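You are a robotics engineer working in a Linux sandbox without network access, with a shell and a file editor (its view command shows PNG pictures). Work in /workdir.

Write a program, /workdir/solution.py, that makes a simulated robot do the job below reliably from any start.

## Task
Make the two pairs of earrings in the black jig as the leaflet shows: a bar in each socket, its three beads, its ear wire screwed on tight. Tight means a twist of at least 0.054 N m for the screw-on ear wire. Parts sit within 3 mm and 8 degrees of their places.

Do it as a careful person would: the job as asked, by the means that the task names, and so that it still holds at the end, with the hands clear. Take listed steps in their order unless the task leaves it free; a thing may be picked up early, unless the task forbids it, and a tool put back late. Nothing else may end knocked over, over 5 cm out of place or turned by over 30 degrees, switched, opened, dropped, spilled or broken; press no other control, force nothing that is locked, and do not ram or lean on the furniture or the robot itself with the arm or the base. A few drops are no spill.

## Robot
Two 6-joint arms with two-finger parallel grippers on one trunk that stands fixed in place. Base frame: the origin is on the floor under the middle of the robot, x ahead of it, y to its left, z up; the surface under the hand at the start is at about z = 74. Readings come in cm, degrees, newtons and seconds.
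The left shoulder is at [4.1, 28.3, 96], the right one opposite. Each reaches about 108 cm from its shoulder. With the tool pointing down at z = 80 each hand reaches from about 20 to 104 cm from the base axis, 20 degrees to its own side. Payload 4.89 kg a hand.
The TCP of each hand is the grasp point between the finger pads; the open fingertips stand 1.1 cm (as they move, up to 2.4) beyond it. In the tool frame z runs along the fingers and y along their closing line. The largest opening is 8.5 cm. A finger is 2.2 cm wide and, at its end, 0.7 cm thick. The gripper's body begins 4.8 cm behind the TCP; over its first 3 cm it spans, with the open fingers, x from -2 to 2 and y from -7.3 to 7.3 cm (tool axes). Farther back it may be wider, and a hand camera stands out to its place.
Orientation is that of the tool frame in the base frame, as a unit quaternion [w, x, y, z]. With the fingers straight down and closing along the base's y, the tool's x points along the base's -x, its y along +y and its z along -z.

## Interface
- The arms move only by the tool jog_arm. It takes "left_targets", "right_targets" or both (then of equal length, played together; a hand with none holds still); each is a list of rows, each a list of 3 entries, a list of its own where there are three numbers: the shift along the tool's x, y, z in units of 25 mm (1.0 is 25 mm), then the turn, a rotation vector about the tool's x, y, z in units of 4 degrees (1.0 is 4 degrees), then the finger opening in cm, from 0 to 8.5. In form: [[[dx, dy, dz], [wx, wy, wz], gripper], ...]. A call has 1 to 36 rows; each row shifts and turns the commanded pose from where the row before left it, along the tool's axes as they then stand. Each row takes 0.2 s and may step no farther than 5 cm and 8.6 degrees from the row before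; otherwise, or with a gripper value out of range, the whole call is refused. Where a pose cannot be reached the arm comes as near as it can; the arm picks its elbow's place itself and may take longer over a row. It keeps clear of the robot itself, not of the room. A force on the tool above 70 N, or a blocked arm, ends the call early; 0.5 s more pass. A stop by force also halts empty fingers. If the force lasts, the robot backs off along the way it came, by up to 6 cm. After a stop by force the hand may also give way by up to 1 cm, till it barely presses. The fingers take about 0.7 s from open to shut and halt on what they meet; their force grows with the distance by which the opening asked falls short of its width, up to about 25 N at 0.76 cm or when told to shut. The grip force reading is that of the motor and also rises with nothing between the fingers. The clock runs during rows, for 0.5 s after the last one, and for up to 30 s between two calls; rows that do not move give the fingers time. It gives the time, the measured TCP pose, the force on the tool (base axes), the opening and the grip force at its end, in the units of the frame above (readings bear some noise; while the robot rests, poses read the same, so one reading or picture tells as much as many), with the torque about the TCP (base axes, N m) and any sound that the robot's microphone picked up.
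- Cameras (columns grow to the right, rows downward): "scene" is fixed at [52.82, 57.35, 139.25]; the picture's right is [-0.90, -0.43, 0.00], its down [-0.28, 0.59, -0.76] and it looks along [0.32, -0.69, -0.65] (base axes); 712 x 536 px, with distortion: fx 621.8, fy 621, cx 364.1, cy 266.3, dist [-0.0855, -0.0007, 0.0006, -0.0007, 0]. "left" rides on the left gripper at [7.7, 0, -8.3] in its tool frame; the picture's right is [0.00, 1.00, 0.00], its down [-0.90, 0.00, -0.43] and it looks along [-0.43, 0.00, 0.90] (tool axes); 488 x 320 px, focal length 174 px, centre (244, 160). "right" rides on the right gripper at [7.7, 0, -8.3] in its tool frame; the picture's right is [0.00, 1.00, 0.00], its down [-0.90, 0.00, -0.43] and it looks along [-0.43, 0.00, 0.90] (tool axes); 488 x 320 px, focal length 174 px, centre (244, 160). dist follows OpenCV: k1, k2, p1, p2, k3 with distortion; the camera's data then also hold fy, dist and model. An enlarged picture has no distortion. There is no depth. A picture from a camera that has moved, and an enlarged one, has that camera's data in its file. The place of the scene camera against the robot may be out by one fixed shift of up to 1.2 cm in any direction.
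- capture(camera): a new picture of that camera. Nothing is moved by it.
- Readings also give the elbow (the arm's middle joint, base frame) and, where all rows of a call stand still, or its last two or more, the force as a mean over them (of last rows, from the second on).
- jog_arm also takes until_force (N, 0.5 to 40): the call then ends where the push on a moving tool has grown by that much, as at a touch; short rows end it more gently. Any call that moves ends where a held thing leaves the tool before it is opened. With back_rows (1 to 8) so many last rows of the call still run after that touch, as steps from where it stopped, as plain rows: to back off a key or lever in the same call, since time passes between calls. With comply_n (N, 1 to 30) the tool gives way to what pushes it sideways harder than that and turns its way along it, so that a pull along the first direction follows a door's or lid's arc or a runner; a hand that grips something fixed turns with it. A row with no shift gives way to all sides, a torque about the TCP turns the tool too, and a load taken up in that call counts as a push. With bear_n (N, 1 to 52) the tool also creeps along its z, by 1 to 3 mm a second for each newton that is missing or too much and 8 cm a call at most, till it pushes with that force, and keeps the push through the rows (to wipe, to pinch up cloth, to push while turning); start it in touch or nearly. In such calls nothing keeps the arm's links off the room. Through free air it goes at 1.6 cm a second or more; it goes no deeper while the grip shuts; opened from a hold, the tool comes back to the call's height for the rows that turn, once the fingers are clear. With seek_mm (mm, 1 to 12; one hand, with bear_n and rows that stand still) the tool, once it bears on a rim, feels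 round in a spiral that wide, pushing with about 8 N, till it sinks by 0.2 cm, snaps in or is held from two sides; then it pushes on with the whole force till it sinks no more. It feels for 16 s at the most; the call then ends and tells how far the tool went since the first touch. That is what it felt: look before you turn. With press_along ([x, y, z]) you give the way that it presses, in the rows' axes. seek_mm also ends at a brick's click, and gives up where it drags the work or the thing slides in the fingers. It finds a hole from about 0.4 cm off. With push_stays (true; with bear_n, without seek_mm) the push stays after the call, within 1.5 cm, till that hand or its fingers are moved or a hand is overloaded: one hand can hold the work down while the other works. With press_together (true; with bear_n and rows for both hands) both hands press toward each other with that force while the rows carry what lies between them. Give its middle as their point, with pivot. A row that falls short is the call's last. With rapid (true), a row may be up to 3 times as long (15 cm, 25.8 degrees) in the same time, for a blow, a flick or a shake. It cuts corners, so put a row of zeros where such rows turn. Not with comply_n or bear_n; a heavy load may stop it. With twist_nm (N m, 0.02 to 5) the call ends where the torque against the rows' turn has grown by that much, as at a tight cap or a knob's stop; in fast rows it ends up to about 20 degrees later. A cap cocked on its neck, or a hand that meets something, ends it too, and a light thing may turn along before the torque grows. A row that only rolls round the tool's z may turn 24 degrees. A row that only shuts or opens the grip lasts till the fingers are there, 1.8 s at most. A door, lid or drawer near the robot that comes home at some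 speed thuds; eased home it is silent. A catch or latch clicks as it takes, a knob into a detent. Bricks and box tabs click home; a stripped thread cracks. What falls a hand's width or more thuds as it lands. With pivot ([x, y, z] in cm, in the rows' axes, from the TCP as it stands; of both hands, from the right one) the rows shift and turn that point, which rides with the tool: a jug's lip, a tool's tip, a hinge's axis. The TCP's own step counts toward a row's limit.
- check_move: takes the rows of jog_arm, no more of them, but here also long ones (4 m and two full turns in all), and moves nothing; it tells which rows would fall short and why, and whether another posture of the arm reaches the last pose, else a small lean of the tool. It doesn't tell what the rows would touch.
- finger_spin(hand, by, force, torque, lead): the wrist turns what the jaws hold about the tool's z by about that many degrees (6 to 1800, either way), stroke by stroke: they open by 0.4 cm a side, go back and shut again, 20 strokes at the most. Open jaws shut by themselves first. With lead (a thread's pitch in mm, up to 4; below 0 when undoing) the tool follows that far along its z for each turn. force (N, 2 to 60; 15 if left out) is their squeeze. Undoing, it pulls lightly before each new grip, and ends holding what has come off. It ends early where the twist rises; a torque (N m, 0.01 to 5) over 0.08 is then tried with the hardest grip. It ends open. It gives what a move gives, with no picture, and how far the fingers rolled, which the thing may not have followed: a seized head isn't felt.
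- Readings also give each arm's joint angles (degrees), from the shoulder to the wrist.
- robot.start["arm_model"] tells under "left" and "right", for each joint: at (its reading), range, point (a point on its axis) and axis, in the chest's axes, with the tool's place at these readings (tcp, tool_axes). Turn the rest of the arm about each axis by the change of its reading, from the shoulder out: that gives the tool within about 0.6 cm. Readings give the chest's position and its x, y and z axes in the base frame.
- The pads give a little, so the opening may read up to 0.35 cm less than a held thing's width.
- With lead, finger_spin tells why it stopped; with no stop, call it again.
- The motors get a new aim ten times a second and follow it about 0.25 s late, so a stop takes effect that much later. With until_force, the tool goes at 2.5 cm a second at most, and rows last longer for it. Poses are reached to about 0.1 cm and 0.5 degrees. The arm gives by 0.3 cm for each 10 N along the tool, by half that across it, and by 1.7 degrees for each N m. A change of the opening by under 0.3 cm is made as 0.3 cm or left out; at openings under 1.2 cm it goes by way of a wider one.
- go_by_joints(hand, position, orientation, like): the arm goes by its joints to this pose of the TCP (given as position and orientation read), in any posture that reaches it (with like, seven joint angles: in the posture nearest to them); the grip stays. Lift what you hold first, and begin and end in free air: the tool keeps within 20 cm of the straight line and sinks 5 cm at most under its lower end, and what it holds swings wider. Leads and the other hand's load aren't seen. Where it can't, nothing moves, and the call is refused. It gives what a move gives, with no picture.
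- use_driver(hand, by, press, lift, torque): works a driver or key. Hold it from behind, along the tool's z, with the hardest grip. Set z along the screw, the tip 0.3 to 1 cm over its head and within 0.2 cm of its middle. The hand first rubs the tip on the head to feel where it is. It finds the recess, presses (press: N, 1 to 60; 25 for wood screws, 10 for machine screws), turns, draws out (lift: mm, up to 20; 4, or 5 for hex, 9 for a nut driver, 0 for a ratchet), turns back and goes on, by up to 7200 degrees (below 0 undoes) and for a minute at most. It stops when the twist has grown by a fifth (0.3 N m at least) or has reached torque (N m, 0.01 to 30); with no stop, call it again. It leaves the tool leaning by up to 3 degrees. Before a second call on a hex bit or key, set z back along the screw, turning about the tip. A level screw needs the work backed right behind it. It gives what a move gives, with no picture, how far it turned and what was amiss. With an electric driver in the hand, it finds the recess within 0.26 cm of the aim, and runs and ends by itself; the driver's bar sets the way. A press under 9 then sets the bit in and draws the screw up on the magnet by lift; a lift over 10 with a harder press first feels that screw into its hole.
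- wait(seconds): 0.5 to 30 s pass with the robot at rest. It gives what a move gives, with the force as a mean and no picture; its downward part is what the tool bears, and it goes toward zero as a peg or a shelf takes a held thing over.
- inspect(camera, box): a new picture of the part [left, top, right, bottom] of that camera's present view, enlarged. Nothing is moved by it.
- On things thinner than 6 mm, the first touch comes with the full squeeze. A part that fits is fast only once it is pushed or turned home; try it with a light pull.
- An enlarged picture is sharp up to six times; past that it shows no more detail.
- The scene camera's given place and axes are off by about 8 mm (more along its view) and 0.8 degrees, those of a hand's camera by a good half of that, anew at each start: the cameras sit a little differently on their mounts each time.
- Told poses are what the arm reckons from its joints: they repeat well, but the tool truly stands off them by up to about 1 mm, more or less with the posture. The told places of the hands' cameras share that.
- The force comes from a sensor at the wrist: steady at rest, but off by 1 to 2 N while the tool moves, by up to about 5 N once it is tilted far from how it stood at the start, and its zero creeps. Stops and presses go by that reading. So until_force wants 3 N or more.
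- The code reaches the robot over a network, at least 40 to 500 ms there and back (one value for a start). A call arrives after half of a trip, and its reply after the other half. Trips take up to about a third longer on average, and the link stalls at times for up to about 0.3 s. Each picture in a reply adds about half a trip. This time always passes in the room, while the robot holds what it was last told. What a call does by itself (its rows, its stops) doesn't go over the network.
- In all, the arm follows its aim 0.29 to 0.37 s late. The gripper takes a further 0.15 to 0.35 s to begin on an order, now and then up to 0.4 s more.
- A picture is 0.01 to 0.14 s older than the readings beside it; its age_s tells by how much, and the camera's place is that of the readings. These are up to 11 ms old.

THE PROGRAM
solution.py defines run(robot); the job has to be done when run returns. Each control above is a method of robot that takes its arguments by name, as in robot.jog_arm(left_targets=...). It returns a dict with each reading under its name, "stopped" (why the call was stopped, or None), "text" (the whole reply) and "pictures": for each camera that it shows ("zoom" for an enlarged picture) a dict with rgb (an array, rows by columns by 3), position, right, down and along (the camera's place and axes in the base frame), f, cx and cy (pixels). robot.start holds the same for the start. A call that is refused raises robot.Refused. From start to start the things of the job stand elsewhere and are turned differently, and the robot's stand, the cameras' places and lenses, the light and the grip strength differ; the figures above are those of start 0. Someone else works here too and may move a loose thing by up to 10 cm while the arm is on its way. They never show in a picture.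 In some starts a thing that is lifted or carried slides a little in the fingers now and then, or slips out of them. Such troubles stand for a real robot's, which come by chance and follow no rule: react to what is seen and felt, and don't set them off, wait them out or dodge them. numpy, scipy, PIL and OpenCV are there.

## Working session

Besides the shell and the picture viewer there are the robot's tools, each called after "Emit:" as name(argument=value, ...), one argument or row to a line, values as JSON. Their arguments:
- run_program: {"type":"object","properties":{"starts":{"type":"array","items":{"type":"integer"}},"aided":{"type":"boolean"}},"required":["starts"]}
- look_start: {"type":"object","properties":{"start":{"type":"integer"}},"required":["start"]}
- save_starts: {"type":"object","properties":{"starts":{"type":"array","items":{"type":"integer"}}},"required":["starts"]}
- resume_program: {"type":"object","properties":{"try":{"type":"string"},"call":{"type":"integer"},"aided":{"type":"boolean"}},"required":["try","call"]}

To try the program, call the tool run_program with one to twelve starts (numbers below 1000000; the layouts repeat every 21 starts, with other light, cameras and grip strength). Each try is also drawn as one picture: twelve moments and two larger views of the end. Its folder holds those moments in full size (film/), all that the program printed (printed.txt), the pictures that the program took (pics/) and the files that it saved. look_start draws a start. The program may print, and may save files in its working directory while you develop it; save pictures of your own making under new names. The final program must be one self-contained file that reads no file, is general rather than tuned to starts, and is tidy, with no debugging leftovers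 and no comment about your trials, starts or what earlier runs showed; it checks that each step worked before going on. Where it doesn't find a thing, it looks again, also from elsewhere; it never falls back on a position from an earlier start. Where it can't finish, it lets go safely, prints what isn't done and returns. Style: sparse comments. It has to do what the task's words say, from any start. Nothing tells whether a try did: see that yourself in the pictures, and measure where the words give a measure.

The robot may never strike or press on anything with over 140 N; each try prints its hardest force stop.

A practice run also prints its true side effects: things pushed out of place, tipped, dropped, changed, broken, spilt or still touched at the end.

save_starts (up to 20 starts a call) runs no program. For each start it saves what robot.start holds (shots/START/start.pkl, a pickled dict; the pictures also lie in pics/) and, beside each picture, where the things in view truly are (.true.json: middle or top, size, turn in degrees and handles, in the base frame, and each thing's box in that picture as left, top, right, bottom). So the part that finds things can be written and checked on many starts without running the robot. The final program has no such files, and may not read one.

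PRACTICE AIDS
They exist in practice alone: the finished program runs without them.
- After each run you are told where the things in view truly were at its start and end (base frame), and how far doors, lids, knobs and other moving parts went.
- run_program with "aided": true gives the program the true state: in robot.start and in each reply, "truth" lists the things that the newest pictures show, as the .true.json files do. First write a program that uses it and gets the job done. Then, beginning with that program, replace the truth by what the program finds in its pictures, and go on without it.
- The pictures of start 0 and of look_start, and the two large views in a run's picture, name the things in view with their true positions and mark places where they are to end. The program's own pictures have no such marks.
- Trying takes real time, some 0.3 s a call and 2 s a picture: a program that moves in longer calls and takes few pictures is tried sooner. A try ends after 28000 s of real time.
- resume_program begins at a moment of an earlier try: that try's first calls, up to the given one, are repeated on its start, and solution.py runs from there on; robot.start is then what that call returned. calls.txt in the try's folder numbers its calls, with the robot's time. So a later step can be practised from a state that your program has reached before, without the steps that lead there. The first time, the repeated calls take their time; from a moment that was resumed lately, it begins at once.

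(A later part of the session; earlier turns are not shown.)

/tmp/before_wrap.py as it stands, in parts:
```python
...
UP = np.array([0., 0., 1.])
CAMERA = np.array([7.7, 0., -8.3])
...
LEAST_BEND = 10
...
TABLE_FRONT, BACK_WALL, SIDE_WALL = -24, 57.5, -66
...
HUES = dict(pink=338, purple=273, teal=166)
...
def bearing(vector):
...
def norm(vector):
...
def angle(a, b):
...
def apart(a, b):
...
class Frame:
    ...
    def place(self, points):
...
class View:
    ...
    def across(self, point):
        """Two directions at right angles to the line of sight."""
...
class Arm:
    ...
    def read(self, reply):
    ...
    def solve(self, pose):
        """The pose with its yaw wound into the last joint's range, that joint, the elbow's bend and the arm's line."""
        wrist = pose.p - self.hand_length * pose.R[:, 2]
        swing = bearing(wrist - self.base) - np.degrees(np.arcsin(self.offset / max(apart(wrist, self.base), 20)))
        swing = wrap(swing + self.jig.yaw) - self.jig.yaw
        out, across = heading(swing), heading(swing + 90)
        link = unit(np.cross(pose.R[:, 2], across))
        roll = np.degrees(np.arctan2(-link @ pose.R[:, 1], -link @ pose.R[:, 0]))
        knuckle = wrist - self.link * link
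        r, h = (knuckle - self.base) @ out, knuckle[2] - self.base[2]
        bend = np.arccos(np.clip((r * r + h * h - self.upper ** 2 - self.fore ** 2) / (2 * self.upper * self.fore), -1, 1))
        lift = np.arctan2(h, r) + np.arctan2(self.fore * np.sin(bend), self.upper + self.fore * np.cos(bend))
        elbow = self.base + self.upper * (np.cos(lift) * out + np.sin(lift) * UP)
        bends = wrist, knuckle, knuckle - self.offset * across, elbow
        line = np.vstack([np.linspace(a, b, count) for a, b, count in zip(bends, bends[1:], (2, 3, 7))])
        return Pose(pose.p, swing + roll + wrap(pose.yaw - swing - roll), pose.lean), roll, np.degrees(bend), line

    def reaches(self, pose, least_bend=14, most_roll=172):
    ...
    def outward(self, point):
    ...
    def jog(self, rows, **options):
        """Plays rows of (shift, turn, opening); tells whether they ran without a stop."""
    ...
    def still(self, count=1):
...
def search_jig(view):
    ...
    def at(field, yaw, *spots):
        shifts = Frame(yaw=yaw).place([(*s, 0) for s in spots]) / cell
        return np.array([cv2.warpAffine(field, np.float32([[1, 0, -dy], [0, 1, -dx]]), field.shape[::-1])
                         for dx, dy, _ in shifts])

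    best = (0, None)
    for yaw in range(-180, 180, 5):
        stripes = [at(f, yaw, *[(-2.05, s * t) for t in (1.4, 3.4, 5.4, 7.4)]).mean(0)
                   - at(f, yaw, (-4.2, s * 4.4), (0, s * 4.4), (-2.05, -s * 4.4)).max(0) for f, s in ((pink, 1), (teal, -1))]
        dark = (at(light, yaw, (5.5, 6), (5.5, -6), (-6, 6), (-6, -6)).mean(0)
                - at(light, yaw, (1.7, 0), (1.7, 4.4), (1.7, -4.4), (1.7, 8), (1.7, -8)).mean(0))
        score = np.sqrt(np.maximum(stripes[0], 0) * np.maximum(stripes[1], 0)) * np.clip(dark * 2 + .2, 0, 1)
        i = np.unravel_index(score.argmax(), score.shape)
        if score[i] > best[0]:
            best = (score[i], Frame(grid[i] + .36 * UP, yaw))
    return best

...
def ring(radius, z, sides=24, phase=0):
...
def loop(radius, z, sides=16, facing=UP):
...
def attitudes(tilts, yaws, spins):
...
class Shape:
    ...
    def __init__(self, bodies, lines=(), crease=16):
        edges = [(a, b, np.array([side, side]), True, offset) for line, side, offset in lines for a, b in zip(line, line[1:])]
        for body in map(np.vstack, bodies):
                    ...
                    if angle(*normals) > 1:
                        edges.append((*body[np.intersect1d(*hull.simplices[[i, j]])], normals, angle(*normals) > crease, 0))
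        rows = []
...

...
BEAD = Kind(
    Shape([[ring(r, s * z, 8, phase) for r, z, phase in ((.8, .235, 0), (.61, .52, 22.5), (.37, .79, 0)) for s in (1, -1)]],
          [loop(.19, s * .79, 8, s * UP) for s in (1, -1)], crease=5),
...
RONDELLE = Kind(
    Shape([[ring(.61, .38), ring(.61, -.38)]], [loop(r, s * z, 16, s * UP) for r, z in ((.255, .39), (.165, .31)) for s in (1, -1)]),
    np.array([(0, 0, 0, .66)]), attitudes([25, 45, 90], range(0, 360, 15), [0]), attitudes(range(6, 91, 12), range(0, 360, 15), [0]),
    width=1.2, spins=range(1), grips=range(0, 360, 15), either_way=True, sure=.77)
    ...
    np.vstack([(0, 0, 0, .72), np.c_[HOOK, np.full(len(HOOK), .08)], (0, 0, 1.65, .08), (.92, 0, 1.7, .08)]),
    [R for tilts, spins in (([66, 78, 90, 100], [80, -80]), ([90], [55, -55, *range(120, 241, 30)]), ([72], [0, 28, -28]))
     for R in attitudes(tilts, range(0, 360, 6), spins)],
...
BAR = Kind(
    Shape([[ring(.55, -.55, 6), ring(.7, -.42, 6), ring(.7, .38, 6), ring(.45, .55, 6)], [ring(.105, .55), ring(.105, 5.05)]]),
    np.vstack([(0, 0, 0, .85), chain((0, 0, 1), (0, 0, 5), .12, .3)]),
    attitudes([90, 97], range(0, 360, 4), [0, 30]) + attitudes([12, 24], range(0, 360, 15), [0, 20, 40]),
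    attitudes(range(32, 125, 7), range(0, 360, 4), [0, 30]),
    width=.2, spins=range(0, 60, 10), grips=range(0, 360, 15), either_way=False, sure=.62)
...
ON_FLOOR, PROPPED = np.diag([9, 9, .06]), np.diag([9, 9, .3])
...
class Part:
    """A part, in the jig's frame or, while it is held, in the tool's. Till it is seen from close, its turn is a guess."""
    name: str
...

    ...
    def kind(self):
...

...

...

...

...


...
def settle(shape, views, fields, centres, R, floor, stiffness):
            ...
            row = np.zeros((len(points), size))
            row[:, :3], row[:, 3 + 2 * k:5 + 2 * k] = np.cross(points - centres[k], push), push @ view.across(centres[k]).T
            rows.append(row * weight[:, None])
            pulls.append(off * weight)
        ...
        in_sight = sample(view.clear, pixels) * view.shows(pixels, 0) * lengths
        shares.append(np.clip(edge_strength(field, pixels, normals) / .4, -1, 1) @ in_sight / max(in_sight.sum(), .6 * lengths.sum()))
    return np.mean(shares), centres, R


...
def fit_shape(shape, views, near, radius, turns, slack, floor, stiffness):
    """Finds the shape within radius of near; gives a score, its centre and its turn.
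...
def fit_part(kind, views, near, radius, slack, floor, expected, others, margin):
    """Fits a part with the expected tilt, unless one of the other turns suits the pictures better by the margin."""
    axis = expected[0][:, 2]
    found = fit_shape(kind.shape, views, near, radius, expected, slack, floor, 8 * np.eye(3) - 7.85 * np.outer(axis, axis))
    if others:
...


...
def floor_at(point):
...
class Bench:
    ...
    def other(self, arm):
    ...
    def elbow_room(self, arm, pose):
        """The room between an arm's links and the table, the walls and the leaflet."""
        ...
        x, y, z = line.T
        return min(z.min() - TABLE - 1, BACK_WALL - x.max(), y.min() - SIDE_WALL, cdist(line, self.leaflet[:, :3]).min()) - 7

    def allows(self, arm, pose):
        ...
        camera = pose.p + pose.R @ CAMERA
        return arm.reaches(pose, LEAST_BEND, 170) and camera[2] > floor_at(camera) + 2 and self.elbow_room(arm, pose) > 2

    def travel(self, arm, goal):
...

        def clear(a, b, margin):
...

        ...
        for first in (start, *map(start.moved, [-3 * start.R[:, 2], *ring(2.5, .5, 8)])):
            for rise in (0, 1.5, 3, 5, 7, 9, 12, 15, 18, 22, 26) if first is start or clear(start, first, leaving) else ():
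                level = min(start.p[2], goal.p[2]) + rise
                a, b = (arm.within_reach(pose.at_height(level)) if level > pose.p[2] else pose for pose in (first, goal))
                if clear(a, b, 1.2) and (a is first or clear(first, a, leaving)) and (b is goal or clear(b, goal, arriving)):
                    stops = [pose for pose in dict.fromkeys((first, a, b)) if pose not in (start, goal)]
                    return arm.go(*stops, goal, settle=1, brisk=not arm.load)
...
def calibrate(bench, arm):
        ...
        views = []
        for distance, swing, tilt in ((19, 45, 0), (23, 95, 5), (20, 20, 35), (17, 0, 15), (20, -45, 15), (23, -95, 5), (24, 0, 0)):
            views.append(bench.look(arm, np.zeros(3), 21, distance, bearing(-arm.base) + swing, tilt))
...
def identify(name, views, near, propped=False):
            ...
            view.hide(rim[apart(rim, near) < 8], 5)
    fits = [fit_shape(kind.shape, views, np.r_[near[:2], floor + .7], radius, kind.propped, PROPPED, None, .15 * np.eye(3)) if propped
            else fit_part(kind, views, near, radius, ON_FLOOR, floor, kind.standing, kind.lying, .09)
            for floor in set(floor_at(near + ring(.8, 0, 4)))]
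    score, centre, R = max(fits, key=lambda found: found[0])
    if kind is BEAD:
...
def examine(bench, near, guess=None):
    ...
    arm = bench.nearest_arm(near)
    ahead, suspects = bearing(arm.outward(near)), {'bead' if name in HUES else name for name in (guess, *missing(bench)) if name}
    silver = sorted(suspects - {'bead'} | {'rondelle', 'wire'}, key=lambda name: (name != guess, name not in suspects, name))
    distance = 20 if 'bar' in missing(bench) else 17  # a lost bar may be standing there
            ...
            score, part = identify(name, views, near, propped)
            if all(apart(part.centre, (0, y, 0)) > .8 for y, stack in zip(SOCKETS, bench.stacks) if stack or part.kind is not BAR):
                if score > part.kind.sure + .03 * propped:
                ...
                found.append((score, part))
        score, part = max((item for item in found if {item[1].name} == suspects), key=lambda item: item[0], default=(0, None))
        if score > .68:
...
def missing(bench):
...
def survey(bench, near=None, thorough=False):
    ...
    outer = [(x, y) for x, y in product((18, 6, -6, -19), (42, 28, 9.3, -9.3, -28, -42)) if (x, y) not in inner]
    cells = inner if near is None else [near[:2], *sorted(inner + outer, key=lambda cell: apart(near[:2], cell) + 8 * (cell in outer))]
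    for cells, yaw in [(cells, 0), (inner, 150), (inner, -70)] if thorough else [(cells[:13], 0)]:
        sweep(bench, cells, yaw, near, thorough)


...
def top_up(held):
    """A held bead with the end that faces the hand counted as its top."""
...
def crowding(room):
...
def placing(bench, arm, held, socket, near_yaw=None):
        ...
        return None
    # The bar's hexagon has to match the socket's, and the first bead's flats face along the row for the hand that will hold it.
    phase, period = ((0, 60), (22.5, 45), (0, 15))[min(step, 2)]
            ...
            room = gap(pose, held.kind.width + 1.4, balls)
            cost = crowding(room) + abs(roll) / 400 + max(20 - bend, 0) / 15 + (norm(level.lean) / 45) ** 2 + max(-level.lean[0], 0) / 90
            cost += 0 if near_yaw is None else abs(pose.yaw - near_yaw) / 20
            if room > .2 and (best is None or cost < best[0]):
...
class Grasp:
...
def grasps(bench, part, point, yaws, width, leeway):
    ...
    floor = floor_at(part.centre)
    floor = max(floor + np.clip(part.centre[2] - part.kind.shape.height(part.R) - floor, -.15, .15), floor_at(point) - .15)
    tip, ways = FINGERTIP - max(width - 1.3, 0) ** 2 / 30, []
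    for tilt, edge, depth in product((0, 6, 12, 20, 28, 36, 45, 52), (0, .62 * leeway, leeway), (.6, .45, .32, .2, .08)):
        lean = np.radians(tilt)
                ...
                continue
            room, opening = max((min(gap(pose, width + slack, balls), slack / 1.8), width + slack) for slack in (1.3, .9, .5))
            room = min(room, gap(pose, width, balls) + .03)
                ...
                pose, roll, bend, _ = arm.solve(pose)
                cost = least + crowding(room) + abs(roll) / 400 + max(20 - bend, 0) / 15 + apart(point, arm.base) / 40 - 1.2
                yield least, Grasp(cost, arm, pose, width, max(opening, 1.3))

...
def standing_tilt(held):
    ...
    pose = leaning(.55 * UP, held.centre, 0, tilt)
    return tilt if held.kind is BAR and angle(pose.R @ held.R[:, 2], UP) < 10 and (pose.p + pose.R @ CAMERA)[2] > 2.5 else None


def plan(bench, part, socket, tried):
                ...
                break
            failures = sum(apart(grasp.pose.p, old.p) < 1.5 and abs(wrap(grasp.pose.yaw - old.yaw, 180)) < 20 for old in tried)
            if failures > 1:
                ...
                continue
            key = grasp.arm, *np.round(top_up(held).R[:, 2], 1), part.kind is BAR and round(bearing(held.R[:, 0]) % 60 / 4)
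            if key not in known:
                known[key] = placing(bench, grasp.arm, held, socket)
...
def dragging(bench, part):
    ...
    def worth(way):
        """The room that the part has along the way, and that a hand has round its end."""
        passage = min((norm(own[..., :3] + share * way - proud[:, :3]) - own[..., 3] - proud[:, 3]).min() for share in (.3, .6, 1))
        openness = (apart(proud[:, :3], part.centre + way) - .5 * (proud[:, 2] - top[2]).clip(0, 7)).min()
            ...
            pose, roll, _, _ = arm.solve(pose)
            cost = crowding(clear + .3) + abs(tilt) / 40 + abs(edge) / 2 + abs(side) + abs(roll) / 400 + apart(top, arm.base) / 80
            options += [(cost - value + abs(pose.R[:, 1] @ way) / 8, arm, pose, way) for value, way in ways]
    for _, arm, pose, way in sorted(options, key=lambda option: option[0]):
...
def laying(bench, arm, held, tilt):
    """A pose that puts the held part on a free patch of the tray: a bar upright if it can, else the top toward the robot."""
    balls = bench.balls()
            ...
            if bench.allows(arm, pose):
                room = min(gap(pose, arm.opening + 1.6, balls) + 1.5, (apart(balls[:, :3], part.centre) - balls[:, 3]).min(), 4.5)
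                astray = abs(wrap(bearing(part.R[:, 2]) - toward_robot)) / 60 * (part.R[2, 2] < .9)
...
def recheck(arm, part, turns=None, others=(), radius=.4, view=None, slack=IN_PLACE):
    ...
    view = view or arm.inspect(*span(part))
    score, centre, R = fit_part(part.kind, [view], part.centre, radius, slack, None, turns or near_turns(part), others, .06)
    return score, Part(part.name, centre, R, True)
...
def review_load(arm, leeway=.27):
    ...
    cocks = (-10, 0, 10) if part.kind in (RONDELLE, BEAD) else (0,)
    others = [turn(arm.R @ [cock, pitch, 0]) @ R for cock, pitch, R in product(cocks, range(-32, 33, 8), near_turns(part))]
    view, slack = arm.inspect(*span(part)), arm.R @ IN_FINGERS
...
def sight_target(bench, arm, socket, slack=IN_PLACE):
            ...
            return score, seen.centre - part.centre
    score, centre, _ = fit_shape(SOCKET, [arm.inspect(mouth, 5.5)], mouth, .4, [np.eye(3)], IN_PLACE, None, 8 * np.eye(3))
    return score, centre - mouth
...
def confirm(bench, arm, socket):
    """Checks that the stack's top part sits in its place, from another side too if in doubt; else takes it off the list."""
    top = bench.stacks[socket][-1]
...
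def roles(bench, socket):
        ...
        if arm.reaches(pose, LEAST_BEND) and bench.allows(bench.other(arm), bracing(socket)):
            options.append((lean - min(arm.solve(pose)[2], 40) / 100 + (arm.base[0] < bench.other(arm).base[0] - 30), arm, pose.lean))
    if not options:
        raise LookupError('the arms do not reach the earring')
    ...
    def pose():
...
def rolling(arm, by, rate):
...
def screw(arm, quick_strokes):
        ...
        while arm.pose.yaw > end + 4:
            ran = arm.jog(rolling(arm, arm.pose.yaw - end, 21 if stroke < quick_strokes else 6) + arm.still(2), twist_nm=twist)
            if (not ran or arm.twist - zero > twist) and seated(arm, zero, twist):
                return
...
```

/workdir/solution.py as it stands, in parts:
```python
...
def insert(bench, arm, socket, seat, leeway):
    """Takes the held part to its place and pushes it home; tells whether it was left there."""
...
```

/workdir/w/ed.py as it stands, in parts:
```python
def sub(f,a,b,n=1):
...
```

```bash
cd /workdir; cat > /tmp/e3.py <<'E'
exec(open('/workdir/w/ed.py').read())
def brk(f,a,b,indent):
    "break the line between a and b"
    sub(f,a+' '+b,a+'\n'+' '*indent+b)
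brk('b_arm.py',"np.clip((r * r + h * h - self.upper ** 2 - self.fore ** 2)","/ (2 * self.upper * self.fore), -1, 1))",33)
brk('c_jig.py',"(-2.05, -s * 4.4)).max(0)","for f, s in ((pink, 1)",19)
brk('d_shapes.py',"True, offset)","for line, side, offset in lines",17)
brk('d_shapes.py',"[[i, j]])], normals,","angle(*normals) > crease, 0))",38)
brk('d_shapes.py',"(.37, .79, 0))","for s in (1, -1)]],",12)
brk('d_shapes.py',"ring(.61, -.38)]],","[loop(r, s * z",10)
brk('d_shapes.py',"attitudes([25, 45, 90], range(0, 360, 15), [0]),","attitudes(range(6, 91, 12), range(0, 360, 15), [0]),",4)
brk('d_shapes.py',"[55, -55, *range(120, 241, 30)]),","([72], [0, 28, -28]))",28)
brk('d_shapes.py',"ring(.45, .55, 6)],","[ring(.105, .55)",11)
sub('d_shapes.py','''"""A part, in the jig's frame or, while it is held, in the tool's. Till it is seen from close, its turn is a guess."""''','''"""A part in the jig's frame or, while held, in the tool's. Till it is seen from close, its turn is a guess."""''')
sub('e_fit.py',"""            row[:, :3], row[:, 3 + 2 * k:5 + 2 * k] = np.cross(points - centres[k], push), push @ view.across(centres[k]).T
""","""            row[:, :3] = np.cross(points - centres[k], push)
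            row[:, 3 + 2 * k:5 + 2 * k] = push @ view.across(centres[k]).T
""")
brk('e_fit.py',"/ .4, -1, 1) @ in_sight","/ max(in_sight.sum()",22)
brk('e_fit.py',"expected, slack, floor,","8 * np.eye(3) - 7.85",22)
brk('f_bench.py',"y.min() - SIDE_WALL,","cdist(line",19)
sub('f_bench.py',"""        return arm.reaches(pose, LEAST_BEND, 170) and camera[2] > floor_at(camera) + 2 and self.elbow_room(arm, pose) > 2
""","""        return (arm.reaches(pose, LEAST_BEND, 170) and camera[2] > floor_at(camera) + 2
                and self.elbow_room(arm, pose) > 2)
""")
sub('f_bench.py',"""            for rise in (0, 1.5, 3, 5, 7, 9, 12, 15, 18, 22, 26) if first is start or clear(start, first, leaving) else ():
""","""            if first is not start and not clear(start, first, leaving):
                continue
            for rise in (0, 1.5, 3, 5, 7, 9, 12, 15, 18, 22, 26):
""")
brk('f_bench.py',"if level > pose.p[2] else pose","for pose in (first, goal))",24)
sub('f_bench.py',"""                if clear(a, b, 1.2) and (a is first or clear(first, a, leaving)) and (b is goal or clear(b, goal, arriving)):
""","""                if (clear(a, b, 1.2) and (a is first or clear(first, a, leaving))
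                        and (b is goal or clear(b, goal, arriving))):
""")
brk('g_find.py',"(20, 20, 35), (17, 0, 15),","(20, -45, 15)",38)
sub('g_find.py',"""    fits = [fit_shape(kind.shape, views, np.r_[near[:2], floor + .7], radius, kind.propped, PROPPED, None, .15 * np.eye(3)) if propped
            else fit_part(kind, views, near, radius, ON_FLOOR, floor, kind.standing, kind.lying, .09)
            for floor in set(floor_at(near + ring(.8, 0, 4)))]
""","""    floors = set(floor_at(near + ring(.8, 0, 4)))
    if propped:
        fits = [fit_shape(kind.shape, views, np.r_[near[:2], floor + .7], radius, kind.propped, PROPPED, None,
                          .15 * np.eye(3)) for floor in floors]
    else:
        fits = [fit_part(kind, views, near, radius, ON_FLOOR, floor, kind.standing, kind.lying, .09)
                for floor in floors]
""")
sub('g_find.py',"""    ahead, suspects = bearing(arm.outward(near)), {'bead' if name in HUES else name for name in (guess, *missing(bench)) if name}
""","""    ahead = bearing(arm.outward(near))
    suspects = {'bead' if name in HUES else name for name in (guess, *missing(bench)) if name}
""")
brk('g_find.py',"{'rondelle', 'wire'},","key=lambda name",20)
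brk('g_find.py',"(0, y, 0)) > .8","for y, stack in zip",19)
brk('g_find.py',"{item[1].name} == suspects),","key=lambda item",26)
sub('g_find.py',"""    cells = inner if near is None else [near[:2], *sorted(inner + outer, key=lambda cell: apart(near[:2], cell) + 8 * (cell in outer))]
""","""    cells = inner
    if near is not None:
        cells = [near[:2], *sorted(inner + outer, key=lambda cell: apart(near[:2], cell) + 8 * (cell in outer))]
""")
sub('h_plan.py',"# The bar's hexagon has to match the socket's, and the first bead's flats face along the row for the hand that will hold it.","# The bar's hexagon matches the socket's; the first bead's flats face the fingers that will brace it.")
sub('h_plan.py',"""            cost = crowding(room) + abs(roll) / 400 + max(20 - bend, 0) / 15 + (norm(level.lean) / 45) ** 2 + max(-level.lean[0], 0) / 90
""","""            cost = (crowding(room) + abs(roll) / 400 + max(20 - bend, 0) / 15
                    + (norm(level.lean) / 45) ** 2 + max(-level.lean[0], 0) / 90)
""")
brk('h_plan.py',"- floor, -.15, .15),","floor_at(point) - .15)",16)
brk('h_plan.py',"(0, .62 * leeway, leeway),","(.6, .45",37)
brk('h_plan.py',"slack / 1.8), width + slack)","for slack in",32)
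sub('h_plan.py',"""                cost = least + crowding(room) + abs(roll) / 400 + max(20 - bend, 0) / 15 + apart(point, arm.base) / 40 - 1.2
""","""                cost = (least + crowding(room) + abs(roll) / 400 + max(20 - bend, 0) / 15
                        + apart(point, arm.base) / 40 - 1.2)
""")
sub('h_plan.py',"""    return tilt if held.kind is BAR and angle(pose.R @ held.R[:, 2], UP) < 10 and (pose.p + pose.R @ CAMERA)[2] > 2.5 else None
""","""    stands = held.kind is BAR and angle(pose.R @ held.R[:, 2], UP) < 10
    return tilt if stands and (pose.p + pose.R @ CAMERA)[2] > 2.5 else None
""")
brk('h_plan.py',"old.yaw, 180)) < 20","for old in tried)",27)
sub('h_plan.py',"""            key = grasp.arm, *np.round(top_up(held).R[:, 2], 1), part.kind is BAR and round(bearing(held.R[:, 0]) % 60 / 4)
""","""            key = (grasp.arm, *np.round(top_up(held).R[:, 2], 1),
                   part.kind is BAR and round(bearing(held.R[:, 0]) % 60 / 4))
""")
brk('h_plan.py',"- proud[:, 3]).min()","for share in",22)
sub('h_plan.py',"""            cost = crowding(clear + .3) + abs(tilt) / 40 + abs(edge) / 2 + abs(side) + abs(roll) / 400 + apart(top, arm.base) / 80
""","""            cost = (crowding(clear + .3) + abs(tilt) / 40 + abs(edge) / 2 + abs(side) + abs(roll) / 400
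                    + apart(top, arm.base) / 80)
""")
sub('h_plan.py',"A pose that puts the held part on a free patch of the tray: a bar upright if it can, else the top toward the robot.","A pose that puts the held part on a free patch: a bar upright if it can, else the top toward the robot.")
brk('h_plan.py',"arm.opening + 1.6, balls) + 1.5,","(apart(balls",27)
brk('i_handle.py',"radius, slack, None,","turns or near_turns",32)
brk('i_handle.py',"[cock, pitch, 0]) @ R","for cock, pitch, R",14)
brk('i_handle.py',"mouth, .4, [np.eye(3)],","IN_PLACE, None",33)
sub('i_handle.py',"Checks that the stack's top part sits in its place, from another side too if in doubt; else takes it off the list.","Checks the stack's top part, from other sides too if in doubt; takes it off the list if it is not in place.")
sub('j_screw.py',"""            options.append((lean - min(arm.solve(pose)[2], 40) / 100 + (arm.base[0] < bench.other(arm).base[0] - 30), arm, pose.lean))
""","""            cost = lean - min(arm.solve(pose)[2], 40) / 100 + (arm.base[0] < bench.other(arm).base[0] - 30)
            options.append((cost, arm, pose.lean))
""")
sub('j_screw.py',"""            ran = arm.jog(rolling(arm, arm.pose.yaw - end, 21 if stroke < quick_strokes else 6) + arm.still(2), twist_nm=twist)
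""","""            rows = rolling(arm, arm.pose.yaw - end, 21 if stroke < quick_strokes else 6)
            ran = arm.jog(rows + arm.still(2), twist_nm=twist)
""")
E
python3 /tmp/e3.py; python3 build.py; python3 w/unused.py; python3 - <<'E'
import ast,difflib
a,b=(ast.unparse(ast.parse(open(f).read())).splitlines() for f in('/tmp/before_wrap.py','/workdir/solution.py'))
for l in difflib.unified_diff(a,b,n=0,lineterm=''):
    if l[0] in '+-': print(l[:210])
E
cat w/replay.py
```

```text
1633 lines
unused def run
unused global _
undefined set()
longest [118, 119, 119, 120, 120, 120, 120, 120] 0
--- 
+++ 
-    """A part, in the jig's frame or, while it is held, in the tool's. Till it is seen from close, its turn is a guess."""
+    """A part in the jig's frame or, while held, in the tool's. Till it is seen from close, its turn is a guess."""
-            row[:, :3], row[:, 3 + 2 * k:5 + 2 * k] = (np.cross(points - centres[k], push), push @ view.across(centres[k]).T)
+            row[:, :3] = np.cross(points - centres[k], push)
+            row[:, 3 + 2 * k:5 + 2 * k] = push @ view.across(centres[k]).T
-            for rise in (0, 1.5, 3, 5, 7, 9, 12, 15, 18, 22, 26) if first is start or clear(start, first, leaving) else ():
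+            if first is not start and (not clear(start, first, leaving)):
+                continue
+            for rise in (0, 1.5, 3, 5, 7, 9, 12, 15, 18, 22, 26):
-    fits = [fit_shape(kind.shape, views, np.r_[near[:2], floor + 0.7], radius, kind.propped, PROPPED, None, 0.15 * np.eye(3)) if propped else fit_part(kind, views, near, radius, ON_FLOOR, floor, kind.standing,
+    floors = set(floor_at(near + ring(0.8, 0, 4)))
+    if propped:
+        fits = [fit_shape(kind.shape, views, np.r_[near[:2], floor + 0.7], radius, kind.propped, PROPPED, None, 0.15 * np.eye(3)) for floor in floors]
+    else:
+        fits = [fit_part(kind, views, near, radius, ON_FLOOR, floor, kind.standing, kind.lying, 0.09) for floor in floors]
-    ahead, suspects = (bearing(arm.outward(near)), {'bead' if name in HUES else name for name in (guess, *missing(bench)) if name})
+    ahead = bearing(arm.outward(near))
+    suspects = {'bead' if name in HUES else name for name in (guess, *missing(bench)) if name}
-    cells = inner if near is None else [near[:2], *sorted(inner + outer, key=lambda cell: apart(near[:2], cell) + 8 * (cell in outer))]
+    cells = inner
+    if near is not None:
+        cells = [near[:2], *sorted(inner + outer, key=lambda cell: apart(near[:2], cell) + 8 * (cell in outer))]
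-    return tilt if held.kind is BAR and angle(pose.R @ held.R[:, 2], UP) < 10 and ((pose.p + pose.R @ CAMERA)[2] > 2.5) else None
+    stands = held.kind is BAR and angle(pose.R @ held.R[:, 2], UP) < 10
+    return tilt if stands and (pose.p + pose.R @ CAMERA)[2] > 2.5 else None
-    """A pose that puts the held part on a free patch of the tray: a bar upright if it can, else the top toward the robot."""
+    """A pose that puts the held part on a free patch: a bar upright if it can, else the top toward the robot."""
-    """Checks that the stack's top part sits in its place, from another side too if in doubt; else takes it off the list."""
+    """Checks the stack's top part, from other sides too if in doubt; takes it off the list if it is not in place."""
-            options.append((lean - min(arm.solve(pose)[2], 40) / 100 + (arm.base[0] < bench.other(arm).base[0] - 30), arm, pose.lean))
+            cost = lean - min(arm.solve(pose)[2], 40) / 100 + (arm.base[0] < bench.other(arm).base[0] - 30)
+            options.append((cost, arm, pose.lean))
-            ran = arm.jog(rolling(arm, arm.pose.yaw - end, 21 if stroke < quick_strokes else 6) + arm.still(2), twist_nm=twist)
+            rows = rolling(arm, arm.pose.yaw - end, 21 if stroke < quick_strokes else 6)
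+            ran = arm.jog(rows + arm.still(2), twist_nm=twist)
import pickle,sys,glob,cv2,numpy as np,os
def rundir(n): return glob.glob(f'/workdir/runs/{n:03d}_*' if isinstance(n,int) else f'/workdir/runs/{n[0]:03d}_start{n[1]}')[0]
class End(BaseException): pass
class Replay:
    class Refused(Exception): pass
    def __init__(s,n):
        s.log=[l for l in pickle.load(open(rundir(n)+'/log.pkl','rb')) if l[0]!='tag']; s.i=1; s.start=s.dec(s.log[0][2])
    def dec(s,reply):
        d=dict(reply); d['pictures']={k:dict(p,rgb=cv2.imdecode(p['rgb'],1)) for k,p in reply['pictures'].items()}; return d
    def tag(s,*a,**k): pass
    def __getattr__(s,name):
        def call(**kw):
            if s.i>=len(s.log) or s.log[s.i][0]!=name: raise End(f'call {s.i} {name}')
            s.i+=1; s.last=s.dec(s.log[s.i-1][2]); return s.last
        return call
def replay(n,src=None):
    g={}; f=src or rundir(n)+'/solution.py'
    exec(compile(open(f).read(),f,'exec'),g); np.set_printoptions(precision=2,suppress=True,linewidth=200)
    r=Replay(n); g['REC']=r
    try: g.get('_run',g['run'])(r)
    except BaseException as e:
        tb=e.__traceback__; fr=[]
        while tb: fr.append(tb.tb_frame); tb=tb.tb_next
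        print('END',repr(e),r.i); return g,{f.f_code.co_name:f.f_locals for f in fr}
    return g,{}
```

```bash
cd /workdir; cat > w/t_same.py <<'E'
import sys; sys.path.insert(0,'/workdir/w'); import replay as rp, numpy as np
class Same(rp.Replay):
    worst=0
    def __getattr__(s,name):
        def call(**kw):
            n,k,r=s.log[s.i]; assert n==name and k.keys()==kw.keys(),(s.i,n,name)
            for key in k:
                if key.endswith('targets'):
                    a,b=(np.array([[*x[0],*x[1],x[2]] for x in t]) for t in(k[key],kw[key])); assert a.shape==b.shape,s.i
                    s.worst=max(s.worst,abs(a-b).max())
            s.i+=1; return s.dec(r)
        return call
for a in sys.argv[1:]:
    g={}; exec(compile(open('/workdir/solution.py').read(),'solution.py','exec'),g)
    r=Same(tuple(map(int,a.split('_')))); g['run'](r); print(a,r.i,len(r.log),r.worst)
E
(timeout 550 python3 w/t_same.py 42_76 > /tmp/a.txt 2>&1 &  timeout 550 python3 w/t_same.py 42_81 > /tmp/b.txt 2>&1; wait); tail -3 /tmp/a.txt /tmp/b.txt
```

```text
tail: option used in invalid context -- 3
```

```bash
cat /tmp/a.txt /tmp/b.txt | tail -n 12
```

```text
42_76 913 913 0
42_81 825 825 0
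```

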